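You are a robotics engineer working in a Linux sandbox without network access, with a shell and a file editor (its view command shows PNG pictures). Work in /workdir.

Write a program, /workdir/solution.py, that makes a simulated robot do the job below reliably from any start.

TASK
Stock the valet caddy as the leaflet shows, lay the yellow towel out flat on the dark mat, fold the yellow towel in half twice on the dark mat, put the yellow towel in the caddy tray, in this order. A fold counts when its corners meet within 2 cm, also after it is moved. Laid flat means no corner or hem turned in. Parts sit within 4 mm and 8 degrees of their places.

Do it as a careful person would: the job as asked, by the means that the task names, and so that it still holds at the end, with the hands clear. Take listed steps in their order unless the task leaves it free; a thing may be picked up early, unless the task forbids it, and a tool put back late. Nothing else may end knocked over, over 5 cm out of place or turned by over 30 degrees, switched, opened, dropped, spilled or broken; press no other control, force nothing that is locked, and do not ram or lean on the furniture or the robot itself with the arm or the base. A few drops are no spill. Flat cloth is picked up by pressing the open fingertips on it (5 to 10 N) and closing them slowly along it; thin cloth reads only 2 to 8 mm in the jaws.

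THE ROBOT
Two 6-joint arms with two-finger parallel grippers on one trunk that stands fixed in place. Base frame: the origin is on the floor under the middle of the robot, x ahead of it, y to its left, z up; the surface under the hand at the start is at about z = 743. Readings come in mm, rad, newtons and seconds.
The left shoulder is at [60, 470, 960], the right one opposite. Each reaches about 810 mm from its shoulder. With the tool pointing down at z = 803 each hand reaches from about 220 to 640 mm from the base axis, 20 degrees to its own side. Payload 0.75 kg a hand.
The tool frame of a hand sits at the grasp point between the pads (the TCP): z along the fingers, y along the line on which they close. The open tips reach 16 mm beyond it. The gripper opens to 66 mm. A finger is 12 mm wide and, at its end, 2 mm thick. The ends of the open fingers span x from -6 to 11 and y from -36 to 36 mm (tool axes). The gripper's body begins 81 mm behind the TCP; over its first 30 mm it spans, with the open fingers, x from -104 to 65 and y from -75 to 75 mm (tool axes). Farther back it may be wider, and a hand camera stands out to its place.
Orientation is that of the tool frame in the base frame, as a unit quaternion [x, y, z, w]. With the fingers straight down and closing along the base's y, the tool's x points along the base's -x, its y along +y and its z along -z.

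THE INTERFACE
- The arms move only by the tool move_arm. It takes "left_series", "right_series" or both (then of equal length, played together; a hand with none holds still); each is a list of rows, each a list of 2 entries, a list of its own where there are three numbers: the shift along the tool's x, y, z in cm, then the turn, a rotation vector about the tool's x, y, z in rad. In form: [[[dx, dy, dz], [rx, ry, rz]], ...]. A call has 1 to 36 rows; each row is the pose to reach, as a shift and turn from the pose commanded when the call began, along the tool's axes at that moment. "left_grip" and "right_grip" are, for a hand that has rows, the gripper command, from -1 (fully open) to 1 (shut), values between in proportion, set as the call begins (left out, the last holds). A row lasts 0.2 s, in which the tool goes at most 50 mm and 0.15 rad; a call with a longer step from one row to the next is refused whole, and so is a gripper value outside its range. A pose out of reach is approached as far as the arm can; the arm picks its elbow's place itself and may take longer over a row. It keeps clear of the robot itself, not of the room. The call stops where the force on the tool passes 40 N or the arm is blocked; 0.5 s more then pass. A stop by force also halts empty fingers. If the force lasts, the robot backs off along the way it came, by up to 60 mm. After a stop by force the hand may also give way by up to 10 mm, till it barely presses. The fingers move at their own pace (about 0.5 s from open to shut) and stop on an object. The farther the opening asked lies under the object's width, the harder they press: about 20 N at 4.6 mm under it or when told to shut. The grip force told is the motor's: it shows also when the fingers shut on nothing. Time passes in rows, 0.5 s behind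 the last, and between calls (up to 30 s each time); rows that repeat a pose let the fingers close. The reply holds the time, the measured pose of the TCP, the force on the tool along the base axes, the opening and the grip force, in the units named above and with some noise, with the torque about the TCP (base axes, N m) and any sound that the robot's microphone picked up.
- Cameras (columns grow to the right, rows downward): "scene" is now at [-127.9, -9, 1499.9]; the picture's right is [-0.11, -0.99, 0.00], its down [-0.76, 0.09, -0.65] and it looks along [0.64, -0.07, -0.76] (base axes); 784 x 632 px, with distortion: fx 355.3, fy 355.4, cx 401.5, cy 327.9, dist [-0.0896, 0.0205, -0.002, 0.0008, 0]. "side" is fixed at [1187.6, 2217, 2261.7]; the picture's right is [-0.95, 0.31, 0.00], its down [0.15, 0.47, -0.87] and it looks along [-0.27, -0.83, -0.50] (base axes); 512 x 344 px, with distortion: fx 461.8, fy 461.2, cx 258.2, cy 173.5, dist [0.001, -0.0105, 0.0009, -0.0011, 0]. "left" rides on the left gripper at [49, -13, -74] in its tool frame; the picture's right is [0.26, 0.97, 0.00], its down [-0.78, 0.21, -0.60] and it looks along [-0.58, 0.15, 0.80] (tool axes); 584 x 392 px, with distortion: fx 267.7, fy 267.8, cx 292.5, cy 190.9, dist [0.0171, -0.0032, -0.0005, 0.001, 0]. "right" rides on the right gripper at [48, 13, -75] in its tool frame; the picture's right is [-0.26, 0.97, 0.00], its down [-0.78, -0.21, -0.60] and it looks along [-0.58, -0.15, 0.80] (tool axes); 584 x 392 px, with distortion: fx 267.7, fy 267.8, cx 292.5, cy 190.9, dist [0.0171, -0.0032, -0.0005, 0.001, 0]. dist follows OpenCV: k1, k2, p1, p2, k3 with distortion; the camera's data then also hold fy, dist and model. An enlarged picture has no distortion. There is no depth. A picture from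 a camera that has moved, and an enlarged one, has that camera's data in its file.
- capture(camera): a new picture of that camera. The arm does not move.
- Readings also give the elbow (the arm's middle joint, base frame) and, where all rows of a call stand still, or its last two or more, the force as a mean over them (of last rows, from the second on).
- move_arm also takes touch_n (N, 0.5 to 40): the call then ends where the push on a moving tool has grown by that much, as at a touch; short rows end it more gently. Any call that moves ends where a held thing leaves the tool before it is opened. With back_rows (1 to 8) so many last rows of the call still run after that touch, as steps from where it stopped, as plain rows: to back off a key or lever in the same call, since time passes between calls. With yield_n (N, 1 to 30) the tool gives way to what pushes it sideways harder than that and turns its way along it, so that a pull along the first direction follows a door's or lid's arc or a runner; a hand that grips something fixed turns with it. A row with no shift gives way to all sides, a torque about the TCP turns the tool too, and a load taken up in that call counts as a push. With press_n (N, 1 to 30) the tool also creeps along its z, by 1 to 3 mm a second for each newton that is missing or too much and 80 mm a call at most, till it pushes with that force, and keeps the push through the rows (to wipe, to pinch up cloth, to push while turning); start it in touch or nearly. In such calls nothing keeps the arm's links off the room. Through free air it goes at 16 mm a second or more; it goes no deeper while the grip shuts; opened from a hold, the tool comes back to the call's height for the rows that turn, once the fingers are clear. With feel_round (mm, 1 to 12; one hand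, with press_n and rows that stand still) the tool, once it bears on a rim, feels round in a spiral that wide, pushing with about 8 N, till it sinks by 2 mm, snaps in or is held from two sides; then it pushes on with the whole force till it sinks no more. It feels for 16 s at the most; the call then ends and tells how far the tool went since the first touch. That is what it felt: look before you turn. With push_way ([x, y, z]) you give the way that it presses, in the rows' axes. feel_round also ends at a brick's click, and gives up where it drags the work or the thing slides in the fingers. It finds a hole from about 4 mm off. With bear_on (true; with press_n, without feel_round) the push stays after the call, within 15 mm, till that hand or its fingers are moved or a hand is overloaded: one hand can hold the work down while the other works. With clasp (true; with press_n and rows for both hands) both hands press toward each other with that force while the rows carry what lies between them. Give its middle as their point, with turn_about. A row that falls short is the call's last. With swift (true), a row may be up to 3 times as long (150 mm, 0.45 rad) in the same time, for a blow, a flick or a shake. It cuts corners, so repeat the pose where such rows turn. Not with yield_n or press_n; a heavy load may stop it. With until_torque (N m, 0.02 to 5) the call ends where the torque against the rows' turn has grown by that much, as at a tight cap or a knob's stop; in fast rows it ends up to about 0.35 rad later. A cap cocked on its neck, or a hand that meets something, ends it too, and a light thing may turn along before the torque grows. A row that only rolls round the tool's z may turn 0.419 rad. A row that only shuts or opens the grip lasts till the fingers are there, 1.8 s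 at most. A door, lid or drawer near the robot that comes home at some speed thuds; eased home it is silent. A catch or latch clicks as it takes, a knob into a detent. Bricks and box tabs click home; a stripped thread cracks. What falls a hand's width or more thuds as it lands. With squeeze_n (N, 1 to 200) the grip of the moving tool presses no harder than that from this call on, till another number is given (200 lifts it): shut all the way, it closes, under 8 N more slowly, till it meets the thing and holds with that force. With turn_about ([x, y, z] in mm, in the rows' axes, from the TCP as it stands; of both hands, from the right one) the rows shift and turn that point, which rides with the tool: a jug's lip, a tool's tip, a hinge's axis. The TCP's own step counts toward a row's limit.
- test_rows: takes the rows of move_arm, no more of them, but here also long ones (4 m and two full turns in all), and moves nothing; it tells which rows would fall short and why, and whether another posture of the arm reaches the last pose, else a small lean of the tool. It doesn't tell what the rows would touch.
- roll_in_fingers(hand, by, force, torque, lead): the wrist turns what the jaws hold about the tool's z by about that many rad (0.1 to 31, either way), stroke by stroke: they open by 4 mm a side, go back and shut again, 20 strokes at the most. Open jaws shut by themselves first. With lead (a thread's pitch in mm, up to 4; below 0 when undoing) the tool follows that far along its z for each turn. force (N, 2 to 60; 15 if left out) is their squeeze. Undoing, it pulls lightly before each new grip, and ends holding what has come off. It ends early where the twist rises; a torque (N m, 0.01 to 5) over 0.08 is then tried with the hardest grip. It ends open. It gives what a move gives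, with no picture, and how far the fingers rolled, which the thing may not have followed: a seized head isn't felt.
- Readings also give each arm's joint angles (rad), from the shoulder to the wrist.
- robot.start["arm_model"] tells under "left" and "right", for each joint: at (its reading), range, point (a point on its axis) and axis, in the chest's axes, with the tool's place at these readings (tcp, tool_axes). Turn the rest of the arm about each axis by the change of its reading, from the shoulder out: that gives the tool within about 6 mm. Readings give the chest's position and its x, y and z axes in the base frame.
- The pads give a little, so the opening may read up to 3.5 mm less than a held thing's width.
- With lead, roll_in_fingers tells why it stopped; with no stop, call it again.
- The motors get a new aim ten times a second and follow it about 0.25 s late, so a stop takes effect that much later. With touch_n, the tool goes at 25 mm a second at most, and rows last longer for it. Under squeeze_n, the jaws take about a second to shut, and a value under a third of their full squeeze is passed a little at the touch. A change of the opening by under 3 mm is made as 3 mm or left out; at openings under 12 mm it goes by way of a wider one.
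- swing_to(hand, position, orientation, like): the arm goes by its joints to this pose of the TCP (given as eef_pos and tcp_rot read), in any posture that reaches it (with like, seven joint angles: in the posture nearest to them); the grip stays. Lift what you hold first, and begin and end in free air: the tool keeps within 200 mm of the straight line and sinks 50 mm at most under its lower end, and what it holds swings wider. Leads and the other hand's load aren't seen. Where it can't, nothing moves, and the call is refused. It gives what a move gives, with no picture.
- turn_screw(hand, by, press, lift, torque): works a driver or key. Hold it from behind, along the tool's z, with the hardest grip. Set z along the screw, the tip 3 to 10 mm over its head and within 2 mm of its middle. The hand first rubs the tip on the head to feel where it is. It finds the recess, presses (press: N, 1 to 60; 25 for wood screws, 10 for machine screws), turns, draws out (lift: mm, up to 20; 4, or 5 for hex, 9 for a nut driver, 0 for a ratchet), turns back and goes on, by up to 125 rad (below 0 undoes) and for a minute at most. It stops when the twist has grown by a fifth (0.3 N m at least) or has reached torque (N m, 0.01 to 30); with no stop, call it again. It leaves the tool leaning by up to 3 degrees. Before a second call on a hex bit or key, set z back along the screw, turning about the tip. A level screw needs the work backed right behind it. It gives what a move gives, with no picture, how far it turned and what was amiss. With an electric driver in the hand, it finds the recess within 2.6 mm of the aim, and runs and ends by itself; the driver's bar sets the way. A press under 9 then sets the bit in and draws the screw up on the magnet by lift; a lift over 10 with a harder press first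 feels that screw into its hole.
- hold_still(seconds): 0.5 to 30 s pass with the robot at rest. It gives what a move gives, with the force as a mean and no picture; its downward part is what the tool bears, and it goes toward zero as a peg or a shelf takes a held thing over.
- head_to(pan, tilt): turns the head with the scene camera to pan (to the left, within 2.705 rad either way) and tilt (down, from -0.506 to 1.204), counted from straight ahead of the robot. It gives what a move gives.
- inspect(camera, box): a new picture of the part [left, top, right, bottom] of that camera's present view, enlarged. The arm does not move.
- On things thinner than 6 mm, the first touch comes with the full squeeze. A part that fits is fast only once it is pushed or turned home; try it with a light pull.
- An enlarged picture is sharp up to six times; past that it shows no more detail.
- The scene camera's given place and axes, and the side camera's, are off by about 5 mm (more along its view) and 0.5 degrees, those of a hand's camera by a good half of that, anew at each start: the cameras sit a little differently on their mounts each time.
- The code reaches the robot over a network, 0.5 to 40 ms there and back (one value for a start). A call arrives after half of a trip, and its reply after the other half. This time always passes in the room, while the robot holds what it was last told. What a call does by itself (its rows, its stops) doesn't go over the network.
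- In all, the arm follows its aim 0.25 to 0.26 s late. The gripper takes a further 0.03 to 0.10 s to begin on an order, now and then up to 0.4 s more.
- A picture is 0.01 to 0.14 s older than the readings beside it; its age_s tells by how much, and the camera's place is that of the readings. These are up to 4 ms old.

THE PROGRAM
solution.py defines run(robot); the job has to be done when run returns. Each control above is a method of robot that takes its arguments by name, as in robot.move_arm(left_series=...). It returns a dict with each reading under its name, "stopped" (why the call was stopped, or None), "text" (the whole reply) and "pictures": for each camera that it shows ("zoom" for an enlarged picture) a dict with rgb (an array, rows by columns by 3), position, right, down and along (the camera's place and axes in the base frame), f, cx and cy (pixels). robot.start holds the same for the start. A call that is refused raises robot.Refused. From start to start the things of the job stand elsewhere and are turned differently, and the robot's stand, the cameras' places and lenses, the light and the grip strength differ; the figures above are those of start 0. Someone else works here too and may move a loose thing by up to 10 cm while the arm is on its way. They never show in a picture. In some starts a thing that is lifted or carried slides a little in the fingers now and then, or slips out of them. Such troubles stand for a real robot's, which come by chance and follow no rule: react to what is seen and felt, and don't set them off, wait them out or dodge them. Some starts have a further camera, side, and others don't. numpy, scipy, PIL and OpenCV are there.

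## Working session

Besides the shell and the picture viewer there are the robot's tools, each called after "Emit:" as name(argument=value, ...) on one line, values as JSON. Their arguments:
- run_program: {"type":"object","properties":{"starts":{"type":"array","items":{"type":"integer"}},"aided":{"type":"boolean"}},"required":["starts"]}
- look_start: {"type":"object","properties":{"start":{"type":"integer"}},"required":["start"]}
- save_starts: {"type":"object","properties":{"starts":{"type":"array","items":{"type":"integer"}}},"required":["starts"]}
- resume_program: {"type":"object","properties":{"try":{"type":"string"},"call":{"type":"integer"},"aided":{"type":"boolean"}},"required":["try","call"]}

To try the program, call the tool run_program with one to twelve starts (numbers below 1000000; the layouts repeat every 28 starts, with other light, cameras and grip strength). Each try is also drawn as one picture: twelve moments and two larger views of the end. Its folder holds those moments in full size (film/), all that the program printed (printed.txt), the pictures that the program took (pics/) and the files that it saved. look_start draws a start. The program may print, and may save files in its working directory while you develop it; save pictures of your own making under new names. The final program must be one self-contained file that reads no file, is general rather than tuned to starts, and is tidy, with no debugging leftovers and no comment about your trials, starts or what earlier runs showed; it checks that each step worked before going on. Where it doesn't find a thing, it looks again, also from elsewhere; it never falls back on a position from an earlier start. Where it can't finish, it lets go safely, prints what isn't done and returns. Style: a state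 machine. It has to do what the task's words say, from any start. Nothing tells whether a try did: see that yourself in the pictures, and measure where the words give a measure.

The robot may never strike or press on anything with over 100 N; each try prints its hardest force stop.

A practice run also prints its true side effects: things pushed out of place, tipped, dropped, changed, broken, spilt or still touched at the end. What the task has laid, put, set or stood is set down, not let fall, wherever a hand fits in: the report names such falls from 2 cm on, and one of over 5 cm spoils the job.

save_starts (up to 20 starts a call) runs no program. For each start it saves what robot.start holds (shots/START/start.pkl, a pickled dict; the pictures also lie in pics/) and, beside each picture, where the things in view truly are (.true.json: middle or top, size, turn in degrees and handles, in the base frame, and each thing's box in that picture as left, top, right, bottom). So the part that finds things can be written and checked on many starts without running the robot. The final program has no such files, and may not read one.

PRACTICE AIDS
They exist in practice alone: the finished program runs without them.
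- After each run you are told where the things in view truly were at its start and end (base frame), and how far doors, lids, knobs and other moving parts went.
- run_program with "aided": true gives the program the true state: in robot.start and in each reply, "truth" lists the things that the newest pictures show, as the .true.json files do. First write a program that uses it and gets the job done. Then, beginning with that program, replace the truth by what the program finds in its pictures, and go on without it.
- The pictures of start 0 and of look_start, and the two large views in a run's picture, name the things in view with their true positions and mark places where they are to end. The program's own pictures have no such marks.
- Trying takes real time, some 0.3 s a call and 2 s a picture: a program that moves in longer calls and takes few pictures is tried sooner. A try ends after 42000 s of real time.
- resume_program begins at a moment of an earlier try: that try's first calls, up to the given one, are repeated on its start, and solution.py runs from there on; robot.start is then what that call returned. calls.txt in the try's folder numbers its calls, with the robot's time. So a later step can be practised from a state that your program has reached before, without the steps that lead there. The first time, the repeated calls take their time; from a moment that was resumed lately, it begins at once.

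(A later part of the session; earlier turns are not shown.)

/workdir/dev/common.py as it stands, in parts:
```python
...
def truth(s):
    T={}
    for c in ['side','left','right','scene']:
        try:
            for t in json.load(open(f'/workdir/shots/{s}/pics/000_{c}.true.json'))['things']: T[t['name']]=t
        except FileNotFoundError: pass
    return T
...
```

```bash
cd /workdir && cat src/80_stock.py dev/hooks.py dev/build.py dev/lib.py exp/base.py exp/e4.py exp/e5.py dev/vheld.py; ls runs
```

```text
# ---------------------------------------------------------------- the job

class State(Enum):
    CALIBRATE = auto()
    READ_LEAFLET = auto()
    FIND_CADDY = auto()
    FIND_PARTS = auto()
    NEXT_PART = auto()
    HAND_OVER = auto()
    SEAT_PART = auto()
    CHECK_STOCK = auto()
    DRAW_TOWEL = auto()
    DONE = auto()


class Stocking:
    """The states that find the bench's things and stock the caddy."""

    def __init__(self, robot):
        self.rig = Rig(robot)
        self.first_views = [View(picture) for name, picture in robot.start["pictures"].items() if name != "side"]
        self.failures = Counter()
        self.mat = self.caddy = self.layout = self.part = None
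        self.feet = {}          # where the parts stand that are not yet in the caddy
        self.seated = []

    def standing(self, but=None):
        loose = [(part.shape, foot) for part, foot in self.feet.items() if part is not but]
        return loose + [(part.shape, self.seat_of(part)) for part in self.seated]

    def seat_of(self, part):
        return at(self.caddy.world(self.layout[part]), HOLE_Z)

    def level_at(self, xy):
        return MAT_Z if np.all(np.abs(self.mat.local(xy)) < MAT_HALF) else BENCH_Z

    def looks(self, arm, targets, distance, turn=0):
        """Views down on some points; each further turn takes them from another side."""
        views = []
        for target in targets:
            places = arm.viewpoints(target, distance, HOVER_Z + 40)
            if places:
                self.rig.travel(arm, places[turn % len(places)], height=HOVER_Z + 40,
                                opening=FULL_OPENING, pause=2)
                views.append(self.rig.look(arm))
        return views

    def calibrate(self):
        rig, turn = self.rig, self.failures[State.CALIBRATE]
        mat = self.mat or rough_mat(self.first_views)
        middle = mat.origin if mat else rig.left.shoulder[:2] * [1, 0] + [400.0, 0.0]
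        for arm in rig.arms:
            rig.rest(arm)
        shots = [shot for arm in rig.arms for shot in survey(rig, arm, middle, 1 - 0.06 * turn)]
        self.mat = rough_mat([view for _, view in shots])
        if self.mat is None:
            raise Trouble("the mat is not to be seen")
        self.mat, misfit = calibrate(rig, self.mat, shots)
        trace('cal', self.mat.origin, self.mat.yaw * 1000, misfit)  # dev
        keep('cal', dict(mat=self.mat, L=(rig.left.offsets, rig.left.mount), R=(rig.right.offsets, rig.right.mount)))  # dev
        if misfit > 0.6:
            raise Trouble("the pictures of the mat do not agree")
        return State.READ_LEAFLET

    def read_leaflet(self):
        rig, arm, turn = self.rig, self.rig.right, self.failures[State.READ_LEAFLET]
        for sideways in (-200, -80, -320, 40, 160):
            target = at(self.mat.world([MAT_HALF[0] + 90, sideways - 30 * turn]), 850.0 - 20 * turn)
            place = arm.aimed(target, 400, 0.0, np.array([0.7 - 0.1 * turn, 0.0]))
            if not arm.reaches(place):
                continue
            rig.go({arm: place}, opening=FULL_OPENING, pause=2)
            view = rig.look(arm)
            keep('leaf', view)  # dev
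            for corners in caddy_drawings(view)[:3]:
                close = rig.enlarge(arm, view, view.origin + 400 * view.sight(corners) @ view.axes.T, 8)
                keep('leafz', close)  # dev
                for outline in caddy_drawings(close)[:2]:
                    self.layout = read_drawing(close, outline)
                    if self.layout:
                        trace('leaflet', sideways, [self.layout[part][0] for part in PARTS])  # dev
                        return State.FIND_CADDY
        raise Trouble("the leaflet could not be read")

    def locate_caddy(self, turn=0):
        arm, views = self.rig.right, []
        around = self.caddy.origin if self.caddy else self.mat.world([0.0, -2 * MAT_HALF[1]])
        for shift in ([0, 0], [0, -150], [120, 0], [-100, 0], [0, 150]):
            views += self.looks(arm, [at(around + shift, BLOCK_Z)], 420, turn)
            caddy, sure = find_caddy(views, around - 250, around + 250)
            trace('caddy', sure, caddy and caddy.origin)  # dev
            if sure > 0.45:
                for view in self.looks(arm, [at(caddy.world(BLOCK.mean(0)), BLOCK_Z)], 330, turn):
                    views.append(view)
                    caddy = find_caddy([view], caddy.origin - 30, caddy.origin + 30)[0] or caddy
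                    caddy = measure_caddy(view, caddy, [self.layout[part] for part in self.seated])
                    if caddy:
                        self.caddy = caddy
                        return view
        raise Trouble("the caddy is not to be seen")

    def find_caddy(self):
        self.locate_caddy(self.failures[State.FIND_CADDY])
        self.rig.rest(self.rig.right)
        return State.FIND_PARTS

    def find_parts(self):
        rig, turn = self.rig, sum(self.failures.values())
        wanted = [part for part in PARTS if part not in self.seated]
        low, high = self.mat.world([-MAT_HALF[0] - 10, -450]), self.mat.world([MAT_HALF[0], 560])
        views = []
        for arm, rows in ((rig.left, (480, 330)), (rig.left, (150, 0)), (rig.right, (-150, -350))):
            rig.rest(rig.other(arm))
            spots = [[-130, rows[1]], [-130, rows[0]], [20, rows[0]], [20, rows[1]]]
            views += self.looks(arm, at(self.mat.world(spots), 800.0), 360, turn)
            found = find_parts(views, wanted, low, high)
            keep('items', views)  # dev
            trace('parts', *[(part.colour, xy, sure) for part, (xy, sure) in found.items()])  # dev
            self.feet = {part: at(xy, self.level_at(xy)) for part, (xy, sure) in found.items() if sure > 0.45}
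            if len(self.feet) == len(wanted):
                return State.NEXT_PART
        raise Trouble("not all parts are to be seen")

    def next_part(self):
        if not self.feet:
            return State.CHECK_STOCK
        middle = self.handover_spot()
        self.part = min(self.feet, key=lambda part: (part.shape is STICK, length(self.feet[part] - middle)))
        near = length(self.feet[self.part][:2] - self.rig.right.shoulder[:2]) < 570
        return State.SEAT_PART if near else State.HAND_OVER

    def handover_spot(self, part=None):
        """A free spot on the mat, as near to both shoulders as may be."""
        spots = self.mat.world(plan_grid(30 - MAT_HALF, MAT_HALF - 29, 10.0).reshape(-1, 2))
        cost = np.max([length(spots - arm.shoulder[:2]) for arm in self.rig.arms], 0)
        cost += 2 * np.maximum(DECK_X + 110 - spots[:, 0], 0)
        for _, foot in self.standing(but=part) if part else []:
            cost += 3 * np.maximum(90 - length(spots - foot[:2]), 0)
        return at(spots[cost.argmin()], MAT_Z)

    def hand_over(self):
        rig, part = self.rig, self.part
        standing = self.standing(but=part)
        rig.rest(rig.right)
        pick_up(rig, rig.left, part, self.feet[part], grips(part.shape), standing)
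        self.feet[part] = set_down(rig, rig.left, self.handover_spot(part), standing)
        return State.SEAT_PART

    def seat_part(self):
        rig, arm, part = self.rig, self.rig.right, self.part
        rig.rest(rig.left)
        standing = self.standing(but=part)
        load = best_grip(arm, grips(part.shape), self.seat_of(part), standing)[0]
        pick_up(rig, arm, part, self.feet[part], [load], standing)
        yaw = best_grip(arm, [arm.load], self.seat_of(part), standing)[1].yaw
        carry(rig, arm, at(self.seat_of(part), BLOCK_Z + 30), yaw, standing)
        for nudge in [np.zeros(2)] * 2 + [1.5 * heading(angle) for angle in (0, 2.1, 4.2, 1.0, 3.1, 5.2)]:
            view = check_load(rig, arm)
            caddy = measure_caddy(view, self.caddy, [self.layout[other] for other in self.seated + [part]])
            if caddy is None:
                raise Trouble("the caddy is not where it was")
            trace('  caddy moved', caddy.origin - self.caddy.origin, (caddy.yaw - self.caddy.yaw) * 1000)  # dev
            self.caddy = caddy
            if sink_into(rig, arm, self.seat_of(part)[:2] + nudge, yaw):
                release(rig, arm)
                del self.feet[part]
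                self.seated.append(part)
                report(part)  # dev
                return State.NEXT_PART
            rig.go({arm: arm.load.place(at(self.seat_of(part), BLOCK_Z + 25), yaw)}, speed=50, pause=2)
        raise Trouble(f"the {part.name} does not go into its hole")

    def check_stock(self):
        view = self.locate_caddy(self.failures[State.CHECK_STOCK])
        keep('stock', view)  # dev
        self.rig.rest(self.rig.right)
        return State.DRAW_TOWEL

    def let_go(self):
        """Stands a held part on the mat and raises both hands."""
        for arm in self.rig.arms:
            if arm.load:
                self.feet[self.part] = set_down(self.rig, arm, self.handover_spot(self.part),
                                                self.standing(but=self.part))


# ---- development hooks
import pickle as _pickle, time as _time, os as _os, traceback as _tb
class Dev:
    cur=None
    def __init__(s,robot):
        s._r=robot; s.start=robot.start; s.Refused=robot.Refused; s.n=0; s.t=robot.start.get('time',0); s.t0=_time.time()
        s.f=open('log.txt','w'); s.T={}; s.calls=open('calls.pkl','wb'); Dev.cur=s; s._note('start',{},robot.start); s.k=0; s.pics=[]
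        _os.makedirs('dbg',exist_ok=True)
    def _note(s,name,kw,r):
        for t in r.get('truth') or []: s.T[t['name']]=t
        s.t=r.get('time',s.t)
        _pickle.dump((s.n,name,kw,{k:v for k,v in r.items() if k!='pictures'}),s.calls); s.calls.flush()
    def __getattr__(s,name):
        def call(**kw):
            s.n+=1; r=getattr(s._r,name)(**kw); s._note(name,kw,r)
            extra=[l for l in r['text'].split('\n') if any(w in l for w in ('stopped','reach','sound','heard','left the','slip','thud','click')) and 'as much as was asked' not in l]
            if extra and name!='test_rows': trace('   !',name,' | '.join(extra)[:260])
            return r
        return call
def _fmt(a):
    if isinstance(a,np.ndarray): return str(np.round(a.astype(float),1 if np.abs(a).max(initial=0)>5 else 2).tolist()).replace(' ','')
    if isinstance(a,(float,np.floating)): return '%.2f'%a
    if isinstance(a,(list,tuple)): return '['+','.join(_fmt(x) for x in a)+']'
    return str(a)
def trace(*a):
    s=Dev.cur; print(f'[{s.n} {s.t:.0f}s {_time.time()-s.t0:.0f}r]',*[_fmt(x) for x in a],file=s.f,flush=True)
def keep(tag,obj=None,**kw):
    """saves views (as png + pickle) or other objects"""
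    s=Dev.cur; s.k+=1; base=f'dbg/{s.k:03d}_{tag}'
    def pack(o):
        if isinstance(o,View):
            d=dict(o.__dict__); d['rgb']=cv2.imencode('.png',o.rgb)[1]; d['free']=cv2.imencode('.png',o.free.astype(np.uint8))[1]
            return ('View',{k:v for k,v in d.items() if k in('rgb','free','origin','axes','lens','distortion','size','joints','eye')})
        if isinstance(o,(Frame,Place)): return (type(o).__name__,dict(o.__dict__))
        if isinstance(o,Arm): return o.name
        if isinstance(o,(list,tuple)): return [pack(x) for x in o]
        if isinstance(o,dict): return {pack(k):pack(x) for k,x in o.items()}
        return o
    _pickle.dump(dict(obj=pack(obj),truth=dict(s.T),n=s.n,**pack(kw)),open(base+'.pkl','wb'))
def refresh_truth():
    s=Dev.cur; s.capture(camera='scene'); return s.T
def snap(tag,c,h):
    """scene zoom for my own eyes"""
    s=Dev.cur; v=View(s.start['pictures']['scene']) if 'scene' in s.start['pictures'] else getattr(s,'_sv',None) if '_sv' in s.__dict__ else None
    if v is None: v=s._sv=View(s.capture(camera='scene')['pictures']['scene'])
    P=np.array([[c[0]+a*h[0],c[1]+b*h[1],c[2]+e*h[2]] for a in (-1,1) for b in (-1,1) for e in (-1,1)])
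    uv=v.project(P); lo=np.maximum(uv.min(0),0); hi=np.minimum(uv.max(0),[783,631])
    z=View(s.inspect(camera='scene',box=[int(lo[0]),int(lo[1]),int(hi[0]),int(hi[1])])['pictures']['zoom']); keep(tag,z); return z
def guarded(fn):
    def run(robot):
        d=Dev(robot)
        try: fn(d)
        except Exception: trace('CRASH',_tb.format_exc()[-900:]); print('CRASH',_tb.format_exc()[-200:])
        trace('end')
    return run
def report(part):
    if not Dev.cur.T: return
    T=refresh_truth(); t=T['valet caddy']; F=Frame(np.array(t['centre'][:2]),math.radians(t['yaw']))
    trace('RESULT',part.colour,F.local(T[part.name]['centre']),T[part.name]['centre'][2],T[part.name]['tilt'],t['centre'])
"""build.py [exp.py|final]  -> /workdir/solution.py"""
import sys,glob,re
mode=sys.argv[1]
src=''.join(open(f).read() for f in sorted(glob.glob('/workdir/src/*.py')))
if mode=='final':
    src='\n'.join(l for l in src.split('\n') if not l.rstrip().endswith('# dev')).rstrip()+'\n'
else:
    src+='\n'+open('/workdir/dev/hooks.py').read()+'\n'+open(mode).read()
compile(src,'solution.py','exec')
open('/workdir/solution.py','w').write(src)
"""offline access to the program's code and to kept data"""
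import glob,pickle,sys,os,json
import numpy as np, cv2
sys.path.insert(0,'/workdir/dev')
from common import truth,start,loadpic,grid
np.set_printoptions(linewidth=200,suppress=True,precision=2)
def trace(*a): pass
def keep(*a,**k): pass
for _f in sorted(glob.glob('/workdir/src/*.py')): exec(compile(open(_f).read(),_f,'exec'),globals())
def unpack(o):
    if isinstance(o,tuple) and len(o)==2 and isinstance(o[0],str):
        if o[0]=='View':
            v=View.__new__(View); v.__dict__.update(o[1]); v.rgb=cv2.imdecode(v.rgb,1); v.free=cv2.imdecode(v.free,0)>0; return v
        if o[0] in('Frame','Place'): return globals()[o[0]](**o[1])
    if isinstance(o,list): return [unpack(x) for x in o]
    if isinstance(o,dict): return {k:unpack(x) for k,x in o.items()}
    return o
def load(f): return unpack(pickle.load(open(f,'rb')))
def kept(run,tag): return [load(f) for f in sorted(glob.glob(f'{run}/dbg/*_{tag}.pkl'))]
def calls(run):
    out=[]; f=open(run+'/calls.pkl','rb')
    while True:
        try: out.append(pickle.load(f))
        except Exception: return out
def runs(n): return sorted(glob.glob(f'/workdir/runs/{n:03d}_*'),key=lambda r:int(r.split('start')[-1].split('_')[0]) if r.split('start')[-1].split('_')[0].isdigit() else 0)
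class FakeRobot:
    def __init__(s,st): s.start=st
def setup(robot):
    rig=Rig(robot); L,R=rig.arms
    mat=rough_mat([View(p) for k,p in robot.start['pictures'].items() if k!='side'])
    mid=mat.origin if mat else np.array([430.,0.])
    for a in rig.arms: rig.rest(a)
    shots=survey(rig,L,mid)+survey(rig,R,mid)
    mat=rough_mat([v for a,v in shots])
    mat,mis=calibrate(rig,mat,shots)
    T=refresh_truth()
    trace('cal',mat.origin,mat.yaw*1000,mis,T['dark mat']['top'],L.offsets*1000,L.mount,R.offsets*1000,R.mount)
    keep('cal',dict(mat=mat,L=(L.offsets,L.mount),R=(R.offsets,R.mount)))
    return rig,mat,T
def main(robot):
    job=Stocking(robot); state=State.CALIBRATE
    while state is not State.DRAW_TOWEL:
        try: trace('==',state.name); state=getattr(job,state.name.lower())()
        except Trouble as t:
            trace('TROUBLE',t); print(state.name,str(t)[:60]); job.failures[state]+=1
            if sum(job.failures.values())>3: return
            job.let_go()
            if state in(State.HAND_OVER,State.SEAT_PART): state=State.FIND_CADDY
run=guarded(main)
def main(robot):
    for rows in ([[[0,0,4.6],[0,0,0]]],[[[0,0,1],[0,0,0]]],[[[0,0,1],[0,0,0]],[[0,0,5],[0,0,1]]]):
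        r=robot.test_rows(left_series=rows); print({k:v for k,v in r.items()})
run=guarded(main)
from lib import *
def draw(k):
    v=k['obj']; sh=BOTTLE if k['load'][2]>100 else STICK; ld=Load(sh,np.array(k['load'][0]),k['load'][1]); t=k['tool']
    im=cv2.resize(v.rgb,None,fx=2,fy=2); m=measure_held(v,t,ld) or ld
    for l,c in ((ld,(255,255,0)),(m,(0,255,0))):
        for u in v.project(part_edges(sh,t.world(l.foot),t.axes@l.axis,v.origin)[:,0]): cv2.circle(im,(int(u[0]*2+1),int(u[1]*2+1)),2,c,-1)
    return im[:600,330:850]
if __name__=='__main__':
    ims=[];lab=[]
    for r,ns in ((8,(78,82,87,109,129)),(11,(365,366,367,368,369,370,371,372,380,385,394))):
        for k in kept(f'/workdir/runs/016_start{r}','held'):
            if k['n'] in ns: ims.append(draw(k)); lab.append(k['n'])
    grid(ims,5,'/workdir/view/a.png',size=(330,381),labels=lab)
002_start1
004_start0
005_start1
005_start10
005_start2
005_start29
005_start3
005_start31
005_start4
005_start5
005_start6
005_start7
005_start8
005_start9
006_start1
006_start6
010_start1
011_start0
011_start1
011_start2
011_start3
012_start3
012_start4
012_start5
012_start6
012_start8
012_start9
013_start3
013_start5
013_start8
014_start3
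015_start3
016_start11
016_start12
016_start13
016_start3
016_start5
016_start8
017_start3
```

View /workdir/start0/pics/000_scene.png

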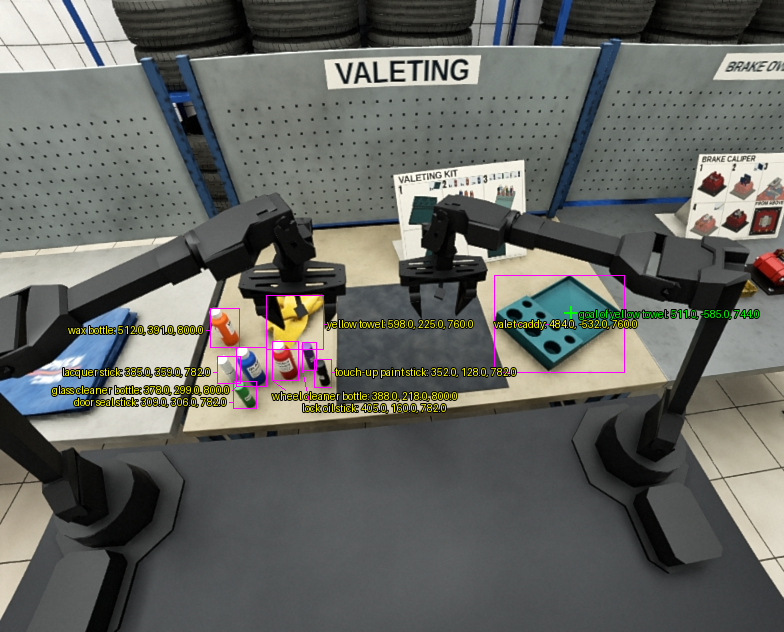

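```bash
cd /workdir && cat dev/common.py | head -70; python3 -c "
import sys; sys.path.insert(0,'dev')
from lib import *
T=truth(0)
print(T['yellow towel']); print(T['dark mat']); print(T['valet caddy'])
"; cat exp/e2b.py; ls runs/010_start1 runs/006_start1 | head -30
```

```text
import pickle, json, glob, os, sys
import numpy as np, cv2
def truth(s):
    T={}
    for c in ['side','left','right','scene']:
        try:
            for t in json.load(open(f'/workdir/shots/{s}/pics/000_{c}.true.json'))['things']: T[t['name']]=t
        except FileNotFoundError: pass
    return T
def start(s): return pickle.load(open(f'/workdir/shots/{s}/start.pkl','rb'))
def loadpic(p):
    p=p.replace('.png','').replace('.json','')
    d=json.load(open(p+'.json'))
    for k in ('position','right','down','along','dist'):
        if k in d: d[k]=np.array(d[k],float)
    d['rgb']=cv2.imread(p+'.png')[:,:,::-1].copy()
    return d
def grid(ims,cols,path,size=None,labels=None):
    if size is None: size=(ims[0].shape[1],ims[0].shape[0])
    out=[]
    for i,im in enumerate(ims):
        if im.ndim==2: im=np.dstack([im]*3)
        k=min(size[0]/im.shape[1],size[1]/im.shape[0])
        r=cv2.resize(im,(int(im.shape[1]*k),int(im.shape[0]*k)),interpolation=cv2.INTER_AREA if k<1 else cv2.INTER_LINEAR)
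        c=np.zeros((size[1],size[0],3),np.uint8); c[:r.shape[0],:r.shape[1]]=r
        if labels is not None: cv2.putText(c,str(labels[i]),(3,14),0,0.45,(255,0,0),1,cv2.LINE_AA)
        out.append(c)
    while len(out)%cols: out.append(np.zeros_like(out[0]))
    cv2.imwrite(path,np.vstack([np.hstack(out[i:i+cols]) for i in range(0,len(out),cols)])[:,:,::-1])
from scipy.spatial.transform import Rotation as Rot
from scipy.optimize import least_squares
class C:
    def __init__(s,p):
        s.rgb=p['rgb']; s.pos=np.array(p['position'],float)
        R=np.array([p['right'],p['down'],p['along']],float); u,_,v=np.linalg.svd(R); s.R=u@v
        s.K=np.array([[p['f'],0,p['cx']],[0,p.get('fy',p['f']),p['cy']],[0,0,1]]); s.d=np.array(p.get('dist',np.zeros(5)),float)
    def proj(s,P):
        P=np.asarray(P,float); q=(P.reshape(-1,3)-s.pos)@s.R.T
        x=q[:,0]/q[:,2]; y=q[:,1]/q[:,2]; r=x*x+y*y; k1,k2,p1,p2,k3=s.d
        f=1+r*(k1+r*(k2+r*k3))
        u=(x*f+2*p1*x*y+p2*(r+2*x*x))*s.K[0,0]+s.K[0,2]; v=(y*f+p1*(r+2*y*y)+2*p2*x*y)*s.K[1,1]+s.K[1,2]
        u[(q[:,2]<=1)|(r>4)]=-1e4
        return np.stack([u,v],1).reshape(P.shape[:-1]+(2,))
    def ray(s,uv):
        n=cv2.undistortPoints(np.asarray(uv,float).reshape(-1,1,2),s.K,s.d).reshape(-1,2)
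        return np.c_[n,np.ones(len(n))]@s.R
    def plane(s,uv,z):
        r=s.ray(uv); return s.pos+r*((z-s.pos[2])/r[:,2])[:,None]
    def moved(s,d):
        import copy; c=copy.copy(s); c.pos=s.pos+d[:3]; c.R=s.R@Rot.from_rotvec(d[3:6]).as_matrix().T; return c
    def ortho(s,x0,x1,y0,y1,z,res=1.):
        xs=np.arange(x1,x0,-res); ys=np.arange(y1,y0,-res); X,Y=np.meshgrid(xs,ys,indexing='ij')
        uv=s.proj(np.dstack([X,Y,np.full_like(X,z)])).astype(np.float32)
        return cv2.remap(s.rgb,uv[...,0],uv[...,1],cv2.INTER_LINEAR)
def matcorners(c,ctr):
    g=c.rgb.astype(np.float32).mean(2); out=[]; lines=[]
    cs=np.array([[ctr[0]+a*200,ctr[1]+b*210,743] for a,b in((1,1),(1,-1),(-1,-1),(-1,1))],float)
    from scipy.ndimage import map_coordinates, gaussian_filter1d
    for i in range(4):
        a,b=cs[i],cs[(i+1)%4]; n=np.cross([0,0,1],b-a); n/=np.linalg.norm(n)
        t=np.linspace(.1,.9,40); o=np.arange(-25,25,.25)
        P=a+(b-a)*t[:,None,None]+n*o[None,:,None]; uv=c.proj(P)
        v=gaussian_filter1d(map_coordinates(g,[uv[...,1],uv[...,0]],order=1),3,axis=1,order=1)
        k=v.argmax(1); pts=uv[np.arange(40),k].astype(np.float32)
        l=cv2.fitLine(pts,cv2.DIST_HUBER,0,.01,.01).ravel(); lines.append(np.cross([l[2],l[3],1],[l[2]+l[0],l[3]+l[1],1]))
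    for i in range(4):
        p=np.cross(lines[i-1],lines[i]); out.append(p[:2]/p[2])
    return np.array(out)
{'name': 'yellow towel', 'centre': [598.0, 225.0, 760.0], 'corners': [[533.0, 294.0, 757.0], [453.0, 243.0, 741.0], [629.0, 139.0, 747.0], [700.0, 210.0, 757.0]], 'top_z': 803.0, 'own_corners': [[612.0, 260.0, 741.0], [672.0, 174.0, 741.0], [700.0, 210.0, 757.0], [453.0, 243.0, 741.0]], 'lies_open': 0.25, 'box': [266, 295, 323, 349]}
{'name': 'dark mat', 'top': [485.0, -110.0, 743.0], 'size': [416.0, 396.0], 'yaw': -90.0}
{'name': 'valet caddy', 'centre': [484.0, -532.0, 760.0], 'size': [204.0, 322.0, 40.0], 'yaw': 27.0, 'tilt': 0, 'foot_top_z': [740.0, 780.0], 'box': [494, 275, 624, 372]}
def take(rig,arm,part,foot,loads,standing):
    load,place=best_grip(arm,loads,foot,standing)
    hover=arm.within_reach(place.at_height(max(HOVER_Z if standing else 0,foot[2]+part.shape.height+45)))
    rig.travel(arm,hover,height=hover.point[2],opening=load.opening,pause=1)
    v=rig.look(arm); keep('hover',v)
    xy,s=find_parts([v],[part],foot[:2]-70,foot[:2]+70)[part]
    f=measure_standing(v,part.shape,at(xy,foot[2])); trace(part.colour,'seen',s,f-foot,'truth',f[:2]-Dev.cur.T[part.name]['centre'][:2]); foot=f
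    place=load.place(foot,place.yaw)
    above=place.at_height(foot[2]+part.shape.height+TIP+8)
    rig.go({arm:above},speed=80); rig.settle(arm,above,within=1.0)
    st=rig.move({arm:place},speed=60,touch_n=8); trace('down',st,arm.place.point-place.point,(arm.place.lean-place.lean)*1000)
    rig.settle(arm,place,within=1.0,tries=3)
    rig.stay([arm],3,opening=0); t=arm.place
    up=UP@t.axes; f=t.local(foot); trace('shut',arm.width,f,up)
    load=Load(part.shape,f*[1,0,1],math.atan2(-up[0],-up[2]))
    rig.go({arm:load.place(foot+25*UP,place.yaw)},speed=80)
    v=rig.look(arm); keep('held',v,tool=arm.place,load=(load.foot,load.pitch),part=part.name); measure_held(v,arm.place,load)
    return load,place.yaw
def main(robot):
    rig,mat,T=setup(robot); L,R=rig.arms
    layout=None
    for dy in (-200,-50,-350):
        p=R.aimed(at(mat.origin+[290,dy],850.),400,0.,np.array([.7,0])); rig.go({R:R.within_reach(p)},pause=2); v=rig.look(R); keep('leaf',v)
        for c in caddy_drawings(v)[:3]:
            z=rig.enlarge(R,v,v.origin+300*v.sight(c)@v.axes.T,8); keep('leafz',z)
            for c2 in caddy_drawings(z)[:1]: layout=layout or read_drawing(z,c2)
        trace('leaflet',dy,layout and [layout[p][0] for p in PARTS])
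        if layout: break
    layout=dict(zip(PARTS,np.vstack(list(HOLES.values()))))
    vs=[]
    for p in R.viewpoints(at(mat.origin+[0,-440],780.),420,950)[:2]: rig.go({R:p},pause=2); vs.append(rig.look(R))
    caddy,s=find_caddy(vs,[250,mat.origin[1]-650],[650,mat.origin[1]-200]); trace('caddy',caddy.origin,caddy.yaw,s); rig.rest(R)
    vs=[]
    for dx,dy in [(-130,330),(-130,480),(20,480),(20,330)]:
        rig.go({L:L.viewpoints(at(mat.origin+[dx,dy],800.),360,980)[0]},pause=2); vs.append(rig.look(L))
    keep('items',vs)
    found=find_parts(vs,PARTS,[170,mat.origin[1]],[700,mat.origin[1]+650])
    trace(' '.join('%s %.0f/%.2f'%(p.colour,length(xy-T[p.name]['centre'][:2]),s) for p,(xy,s) in found.items()))
    feet={p:at(T[p.name]['centre'],740.) for p in PARTS}; done=[]
    spot=np.array([max(mat.origin[0]-160,290),0,MAT_Z])
    for part in PARTS:
        foot=feet.pop(part); standing=[(p.shape,f) for p,f in feet.items()]
        load,yaw=take(rig,L,part,foot,grips(part.shape),standing)
        _,place=best_grip(L,[load],spot,standing)
        rig.travel(L,place.shifted(12*UP),height=place.point[2]+140)
        rig.settle(L,place.shifted(12*UP),load.foot,within=1.5,tries=2)
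        st=rig.move({L:place.shifted(-10*UP)},speed=25,touch_n=4); trace('set',st,L.place.world(load.foot)-spot,L.force,(L.place.lean-place.lean)*1000)
        put=at(L.place.world(load.foot),MAT_Z)
        rig.stay([L],3,opening=load.opening); rig.go({L:L.place.shifted(75*UP)},speed=120); rig.rest(L)
        hole=layout[part]; st_c=[(p.shape,at(caddy.world(layout[p]),FLOOR_Z)) for p in done]
        load,place=best_grip(R,grips(part.shape),at(caddy.world(hole),FLOOR_Z),st_c)
        rig.travel(R,R.within_reach(place.at_height(920.)),height=950,opening=FULL_OPENING,pause=1); v=rig.look(R); keep('caddy',v)
        c=measure_caddy(v,caddy,[layout[p] for p in done]); trace('caddy',c and (c.origin-caddy.origin,c.yaw-caddy.yaw)); caddy=c or caddy
        rig.go({R:R.within_reach(R.place.at_height(950.))})
        load,yaw=take(rig,R,part,put,[load],[])
        goal=load.place(at(caddy.world(hole),BLOCK_Z+6),place.yaw)
        rig.travel(R,goal.shifted(15*UP),height=goal.point[2]+100); rig.go({R:goal},speed=40); rig.settle(R,goal,load.foot)
        v=rig.look(R); keep('over',v,tool=R.place,load=(load.foot,load.pitch),part=part.name,hole=caddy.world(hole)); measure_held(v,R.place,load)
        for k in range(3):
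            st=rig.move({R:goal.shifted(-50*UP)},speed=25,touch_n=4); f=R.place.world(load.foot); trace('insert',st,f-at(caddy.world(hole),BLOCK_Z),R.force)
            if f[2]<FLOOR_Z+6: break
            if f[2]>BLOCK_Z-6:
                rig.stay([R],3,press_n=6,feel_round=4); trace('felt',R.place.world(load.foot)-at(caddy.world(hole),BLOCK_Z))
                goal=replace(goal,point=at(R.place.point,goal.point[2]))
        rig.stay([R],3,opening=load.opening); rig.go({R:R.place.shifted(70*UP)},speed=100); done.append(part)
        T=refresh_truth(); t=T['valet caddy']; F=Frame(np.array(t['centre'][:2]),math.radians(t['yaw']))
        trace('RESULT',part.colour,F.local(T[part.name]['centre']),T[part.name]['centre'][2],T[part.name]['tilt'],t['centre'])
        rig.go({R:R.within_reach(R.place.at_height(960.))})
run=guarded(main)
runs/006_start1:
cal.pkl
calls.txt
film
film.png
log.pkl
log.txt
pics
printed.txt
solution.py

runs/010_start1:
calls.txt
film
film.png
log.pkl
log.txt
pics
printed.txt
solution.py
```

```bash
cd /workdir && cat exp/e1.py | head -50; cat runs/010_start1/log.txt | cut -c1-220 | head -60; ls runs/010_start1/pics | wc -l; ls view
```

```text
def setup(robot):
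    rig=Rig(robot); L,R=rig.arms
    mat=rough_mat([View(p) for k,p in robot.start['pictures'].items() if k!='side'])
    mid=mat.origin if mat else np.array([430.,0.])
    for a in rig.arms: rig.rest(a)
    shots=survey(rig,L,mid)+survey(rig,R,mid)
    keep('survey',shots)
    mat=rough_mat([v for a,v in shots])
    mat,mis=calibrate(rig,mat,shots)
    T=refresh_truth()
    trace('cal',mat.origin,mat.yaw*1000,mis,T['dark mat']['top'],L.offsets*1000,L.mount,R.offsets*1000,R.mount)
    keep('cal',dict(mat=mat,L=(L.offsets,L.mount),R=(R.offsets,R.mount)))
    return rig,mat,T
def main(robot):
    rig,mat,T=setup(robot); L,R=rig.arms
    print(np.round(mat.origin-T['dark mat']['top'][:2],1),round(mat.yaw,3))
    keep('scene',View(robot.capture(camera='scene')['pictures']['scene']))
    vs=[]
    for dx,dy in [(-130,330),(-130,480),(20,480),(20,330)]:
        ps=L.viewpoints(at(mat.origin+[dx,dy],800.),360,980); 
        rig.go({L:ps[0]},pause=2); vs.append(rig.look(L))
    keep('items',vs); vs=[]
    for n,t in T.items():
        if 'bottle' in n or 'stick' in n:
            p=L.within_reach(Place(at(t['centre'],max(900,t['foot_top_z'][1]+50)),L.azimuth(np.array(t['centre']))+np.random.uniform(-1,1)))
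            rig.go({L:p},pause=2); vs.append(rig.look(L))
    keep('close',vs); rig.rest(L); vs=[]
    for p in R.viewpoints(at(mat.origin+[0,-440],780.),420,950)[:2]+R.viewpoints(at(T['valet caddy']['centre'],780.),330,900)[:3]:
        rig.go({R:p},pause=2); vs.append(rig.look(R))
    c=np.array(T['valet caddy']['centre']); vs.append(rig.enlarge(R,vs[-1],c+np.array([[a,b,0] for a in(-150,150) for b in(-150,150)])))
    keep('caddy',vs); vs=[]
    for dy in (-250,-100):
        p=R.aimed(at(mat.origin+[300,dy],850.),430,0.,np.array([.7,0])); rig.go({R:p},pause=2); vs.append(rig.look(R))
        if 'valet leaflet' in T:
            c=np.array(T['valet leaflet']['centre']); vs.append(rig.enlarge(R,vs[-1],c+np.array([[a*60,b*220,a*130] for a in(-1,1) for b in(-1,1)])))
    keep('leaflet',vs); trace(T.get('valet leaflet'))
run=guarded(main)
[3 9s 11r] arrive err [3.  3.2 9.1] pos [403.0, -126.8, 809.1] [0.5, 0.8, 2.7] [ 0.4 -0.2 -0.4]
[4 10s 12r] 1s err [3.1 3.4 8.2] pos [403.1, -126.6, 808.2] [1.1, 1.0, 3.2] [ 0.4 -0.2 -0.4]
[5 14s 15r] 4s err [3.1 3.4 8.2] pos [403.1, -126.6, 808.2] [0.8, 0.7, 3.1] [ 0.4 -0.2 -0.4]
[6 15s 16r] down err [2.2 2.7 7.9] pos [402.2, -127.3, 804.9] [2.3, 0.5, 2.4] [ 0.4 -0.2 -0.4]
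[7 15s 17r] down err [2.5 2.5 8.1] pos [402.5, -127.5, 802.1] [1.5, -0.4, 3.8] [ 0.4 -0.2 -0.3]
[8 16s 18r] down err [2.5 2.7 8.2] pos [402.5, -127.3, 799.2] [0.5, 0.6, 2.8] [ 0.4 -0.2 -0.3]
[9 17s 19r] down err [1.6 1.9 7.9] pos [401.6, -128.1, 795.9] [0.9, 0.9, 3.1] [ 0.4 -0.2 -0.3]
[10 18s 19r] up err [1.5 1.9 4.8] pos [401.5, -128.1, 795.8] [-1.7, -1.8, 1.5] [ 0.4 -0.2 -0.3]
[11 18s 20r] up err [0.8 0.9 1.5] pos [400.8, -129.1, 795.5] [-0.9, -1.6, 0.8] [ 0.2  0.1 -0.3]
[12 19s 21r] up err [ 0.1  0.1 -1.4] pos [400.1, -129.9, 795.6] [0.4, 1.2, -0.5] [ 0.   0.3 -0.3]
[13 20s 21r] up err [-1.1 -0.6 -4.4] pos [398.9, -130.6, 795.6] [0.5, -0.1, -1.6] [-0.3  0.6 -0.3]
[14 20s 22r] up err [-2.1 -1.9 -7.6] pos [397.9, -131.9, 795.4] [0.7, 0.6, -2.6] [-0.6  0.9 -0.3]
[15 21s 23r] up err [ -3.1  -2.8 -10.1] pos [396.9, -132.8, 795.9] [-1.0, -2.2, -2.8] [-0.9  1.2 -0.3]
[16 22s 23r] up err [ -3.4  -3.1 -13. ] pos [396.6, -133.1, 796.0] [1.0, 1.1, -4.1] [-1.   1.3 -0.3]
[17 22s 24r] up err [ -4.3  -3.9 -15.8] pos [395.7, -133.9, 796.2] [1.2, 0.5, -4.5] [-1.3  1.6 -0.3]
[18 23s 25r] out err [ -4.3  -3.7 -13.2] pos [397.1, -132.3, 798.8] [-0.8, -0.9, -4.2] [-1.1  1.4 -0.3]
[19 24s 26r] out err [ -4.   -3.6 -11. ] pos [398.8, -130.8, 801.0] [-1.1, -1.1, -3.4] [-1.   1.3 -0.3]
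[20 25s 26r] out err [-3.4 -3.1 -8.6] pos [400.8, -128.9, 803.4] [-2.1, -2.8, -2.4] [-0.8  1.  -0.3]
[21 25s 27r] out err [-2.5 -2.1 -5.2] pos [403.2, -126.4, 806.8] [-4.3, -3.9, -2.7] [-0.5  0.8 -0.3]
[22 26s 28r] in err [-0.7 -0.3 -4.8] pos [403.5, -126.1, 807.2] [-0.4, 0.1, -1.1] [-0.4  0.7 -0.3]
[23 27s 28r] in err [-1.3 -0.8 -6.8] pos [401.5, -128.0, 805.2] [6.1, 5.5, -0.7] [-0.8  1.  -0.3]
[24 27s 29r] in err [-1.5 -1.  -9.1] pos [399.9, -129.6, 802.9] [6.4, 5.7, -2.1] [-0.9  1.2 -0.3]
[25 28s 30r] in err [ -2.4  -2.3 -12.5] pos [397.6, -132.3, 799.5] [8.1, 7.4, -3.2] [-1.2  1.5 -0.3]
[26 29s 31r] in err [ -3.2  -2.8 -12.3] pos [395.4, -134.2, 799.7] [7.6, 8.0, -2.5] [-1.2  1.5 -0.3]
[27 30s 31r] in err [ -2.9  -2.7 -12.1] pos [394.3, -135.5, 799.9] [8.2, 6.8, -2.9] [-1.2  1.5 -0.3]
[28 30s 32r] tan err [ -2.7  -3.2 -12.1] pos [393.1, -134.6, 799.9] [5.9, 6.0, -2.4] [-1.2  1.5 -0.1]
[29 31s 33r] tan err [ -2.1  -3.4 -12.1] pos [392.2, -133.4, 799.9] [7.2, 5.5, -2.9] [-1.1  1.4 -0.1]
[30 32s 33r] tan err [ -1.7  -3.3 -12.2] pos [391.2, -131.9, 799.8] [5.6, 6.5, -3.2] [-1.   1.3 -0.1]
[31 32s 34r] -tan err [ -3.3  -1.5 -12.4] pos [391.0, -131.5, 799.6] [7.2, 7.5, -4.0] [-1.   1.3 -0.1]
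[32 33s 34r] -tan err [ -3.9  -0.8 -12.4] pos [391.9, -132.2, 799.6] [7.3, 6.3, -3.6] [-1.   1.3 -0.1]
[33 34s 35r] -tan err [ -3.5  -1.3 -12.5] pos [393.7, -134.1, 799.5] [6.7, 7.0, -3.7] [-1.   1.3 -0.1]
[34 34s 36r] -tan err [ -4.3  -0.5 -12.3] pos [394.3, -134.7, 799.7] [6.8, 6.8, -4.5] [-1.   1.3 -0.1]
[35 35s 37r] up err [ -3.5  -3.1 -17.1] pos [396.5, -133.1, 842.9] [-0.2, 0.4, -4.3] [-1.3  1.6 -0.1]
[36 38s 39r] slow down err [2.  2.1 8.3] pos [402.0, -127.9, 808.3] [-0.2, 1.3, 3.1] [ 0.6 -0.2 -0.1]
[37 41s 41r] stopped stopped in row 12 (right hand): the force on the tool changed by as much as was asked; the commanded pose now lies on the row's line, as far along as the tool got
[37 41s 41r] touch err [0. 0. 0.] pos [402.0, -127.9, 759.3] [0.4, 0.0, 5.1] [ 0.4 -0.1  0.3]
[40 43s 44r] still err [0. 0. 0.] pos [402.0, -127.9, 759.3] [1.2, 0.4, 5.1] [ 0.4 -0.1  0.3]
[41 45s 46r] press err [0. 0. 0.] pos [402.4, -127.6, 759.3] [-3.6, -4.0, 10.1] [ 0.5 -0.3  0.6]
[41 45s 46r] ['time: 44.9', "right joints allow a turn about the tool's z of: [2.967, -2.967]", 'head pan, tilt: [0.017, 0.787]']
[42 48s 48r] press shut err [0. 0. 0.] pos [399.1, -121.5, 759.2] [-9.1, -4.2, 10.9] [ 1.2 -0.4  0.1]
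[44 49s 50r] up50 err [ -0.1 -11.8 -26.1] pos [399.0, -133.3, 783.1] [0.8, 0.5, -4.4] [-0.7  1.  -0.1]
[51 65s 74r] stopped stopped in row 23 (left hand): the force on the tool changed by as much as was asked; the commanded pose now lies on the row's line, as far along as the tool got
[51 65s 74r] left pos [555.4, 265.5, 761.6] F [2.7, -1.4, 5.5] w 66.0 g 0.0
[53 68s 88r] left pos [555.4, 265.4, 762.6] F [6.4, -3.3, 5.7] w 7.5 g 26.9
[55 72s 111r] left pos [548.0, 273.0, 1068.7] F [-4.9, 2.5, -2.2] w 4.8 g 32.8 {'name': 'yellow towel', 'centre': [538.0, 271.0, 1025.0], 'corners': [[450.0, 296.0, 936.0], [448.0, 282.0, 972.0], [578.0, 203.0, 957.0], [
[58 73s 122r] left pos [548.0, 273.0, 1068.5] F [-4.8, 1.3, -0.3] w 4.8 g 32.8 {'name': 'yellow towel', 'centre': [538.0, 271.0, 1025.0], 'corners': [[452.0, 295.0, 935.0], [450.0, 282.0, 971.0], [577.0, 204.0, 956.0], [
30
a.png
b.png
ortho.png
ov0.png
ov1.png
ov2.png
ov3.png
ov4.png
```

```bash
cd /workdir && python3 - <<'E'
import sys; sys.path.insert(0,'dev')
from lib import *
for s in range(28):
    T=truth(s); m=np.array(T['dark mat']['top'][:2]); t=T.get('yellow towel'); c=T['valet caddy']
    oc=np.array(t['own_corners'])
    print(s,m,T['dark mat']['size'],'A',oc[3,:2]-m,'ctr',np.array(t['centre'][:2])-m,'z',oc[:,2],t['top_z'],t['lies_open'],'caddy',np.array(c['centre'][:2])-m,c['yaw'])
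E
```

```text
0 [ 485. -110.] [416.0, 396.0] A [-32. 353.] ctr [113. 335.] z [741. 741. 757. 741.] 803.0 0.25 caddy [  -1. -422.] 27.0
1 [435. -60.] [416.0, 396.0] A [-24. 345.] ctr [120. 330.] z [741. 749. 774. 743.] 809.0 0.24 caddy [   4. -462.] 40.0
2 [ 485. -110.] [416.0, 396.0] A [ -5. 472.] ctr [112. 371.] z [745. 753. 775. 741.] 811.0 0.27 caddy [  13. -426.] -1.0
3 [385. -10.] [416.0, 396.0] A [-42. 279.] ctr [106. 317.] z [741. 774. 769. 742.] 800.0 0.28 caddy [   3. -409.] -96.0
4 [ 435. -110.] [416.0, 396.0] A [-62. 424.] ctr [ 66. 348.] z [742. 762. 769. 741.] 801.0 0.31 caddy [ -15. -454.] -47.0
5 [ 485. -160.] [416.0, 396.0] A [  6. 479.] ctr [117. 408.] z [741. 759. 779. 748.] 792.0 0.28 caddy [  46. -423.] -31.0
6 [435.  40.] [416.0, 396.0] A [ 17. 426.] ctr [158. 369.] z [743. 750. 771. 741.] 814.0 0.27 caddy [  32. -439.] -69.0
7 [ 485. -110.] [416.0, 396.0] A [-44. 394.] ctr [104. 333.] z [741. 758. 747. 741.] 791.0 0.34 caddy [   6. -369.] -83.0
8 [435. -60.] [416.0, 396.0] A [-10. 398.] ctr [110. 348.] z [747. 764. 780. 741.] 800.0 0.27 caddy [ -17. -424.] 16.0
9 [435.  40.] [416.0, 396.0] A [  5. 348.] ctr [146. 329.] z [741. 741. 770. 743.] 805.0 0.24 caddy [  39. -413.] -56.0
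10 [435. -60.] [416.0, 396.0] A [-26. 485.] ctr [108. 418.] z [742. 762. 757. 741.] 798.0 0.3 caddy [  67. -419.] -169.0
11 [435.  40.] [416.0, 396.0] A [ 14. 448.] ctr [124. 369.] z [748. 741. 791. 741.] 800.0 0.27 caddy [ -15. -464.] 2.0
12 [435. -60.] [416.0, 396.0] A [-61. 394.] ctr [ 91. 343.] z [742. 760. 778. 741.] 789.0 0.3 caddy [ -33. -413.] -39.0
13 [435. -60.] [416.0, 396.0] A [ -4. 447.] ctr [136. 359.] z [741. 741. 763. 741.] 788.0 0.31 caddy [ -85. -422.] 6.0
14 [435. -60.] [416.0, 396.0] A [ 14. 402.] ctr [147. 335.] z [741. 747. 776. 742.] 789.0 0.29 caddy [ -21. -400.] -73.0
15 [435. -60.] [416.0, 396.0] A [-62. 424.] ctr [ 66. 348.] z [742. 762. 769. 741.] 801.0 0.31 caddy [   5. -404.] 68.0
16 [435.  40.] [416.0, 396.0] A [-43. 402.] ctr [ 99. 369.] z [741. 742. 744. 741.] 793.0 0.28 caddy [ -38. -435.] 7.0
17 [435. -60.] [416.0, 396.0] A [-62. 424.] ctr [ 66. 348.] z [742. 762. 769. 741.] 801.0 0.31 caddy [  18. -420.] -100.0
18 [ 435. -110.] [416.0, 396.0] A [-15. 491.] ctr [118. 391.] z [741. 741. 772. 741.] 805.0 0.37 caddy [ -30. -399.] 16.0
19 [435. -10.] [416.0, 396.0] A [-18. 378.] ctr [119. 329.] z [741. 757. 761. 741.] 801.0 0.29 caddy [ -41. -397.] 88.0
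20 [ 485. -110.] [416.0, 396.0] A [  8. 309.] ctr [147. 334.] z [742. 750. 778. 741.] 805.0 0.24 caddy [ -43. -347.] -96.0
21 [435. -60.] [416.0, 396.0] A [-39. 382.] ctr [ 95. 327.] z [741. 750. 776. 741.] 790.0 0.3 caddy [ -18. -391.] -87.0
22 [385.  40.] [416.0, 396.0] A [-31. 364.] ctr [102. 349.] z [742. 754. 775. 742.] 794.0 0.23 caddy [ -17. -421.] 96.0
23 [435.  40.] [416.0, 396.0] A [ 49. 497.] ctr [147. 368.] z [741. 758. 783. 741.] 796.0 0.33 caddy [  41. -425.] 20.0
24 [ 485. -110.] [416.0, 396.0] A [-22. 389.] ctr [127. 331.] z [741. 765. 782. 741.] 792.0 0.32 caddy [ -14. -408.] -72.0
25 [435.  40.] [416.0, 396.0] A [ 35. 539.] ctr [117. 407.] z [741. 741. 753. 741.] 789.0 0.29 caddy [  78. -405.] -12.0
26 [435.  40.] [416.0, 396.0] A [-19. 385.] ctr [120. 335.] z [741. 741. 767. 742.] 788.0 0.29 caddy [  38. -398.] 165.0
27 [ 435. -110.] [416.0, 396.0] A [-62. 424.] ctr [ 66. 348.] z [742. 762. 769. 741.] 801.0 0.31 caddy [  66. -439.] 26.0
```

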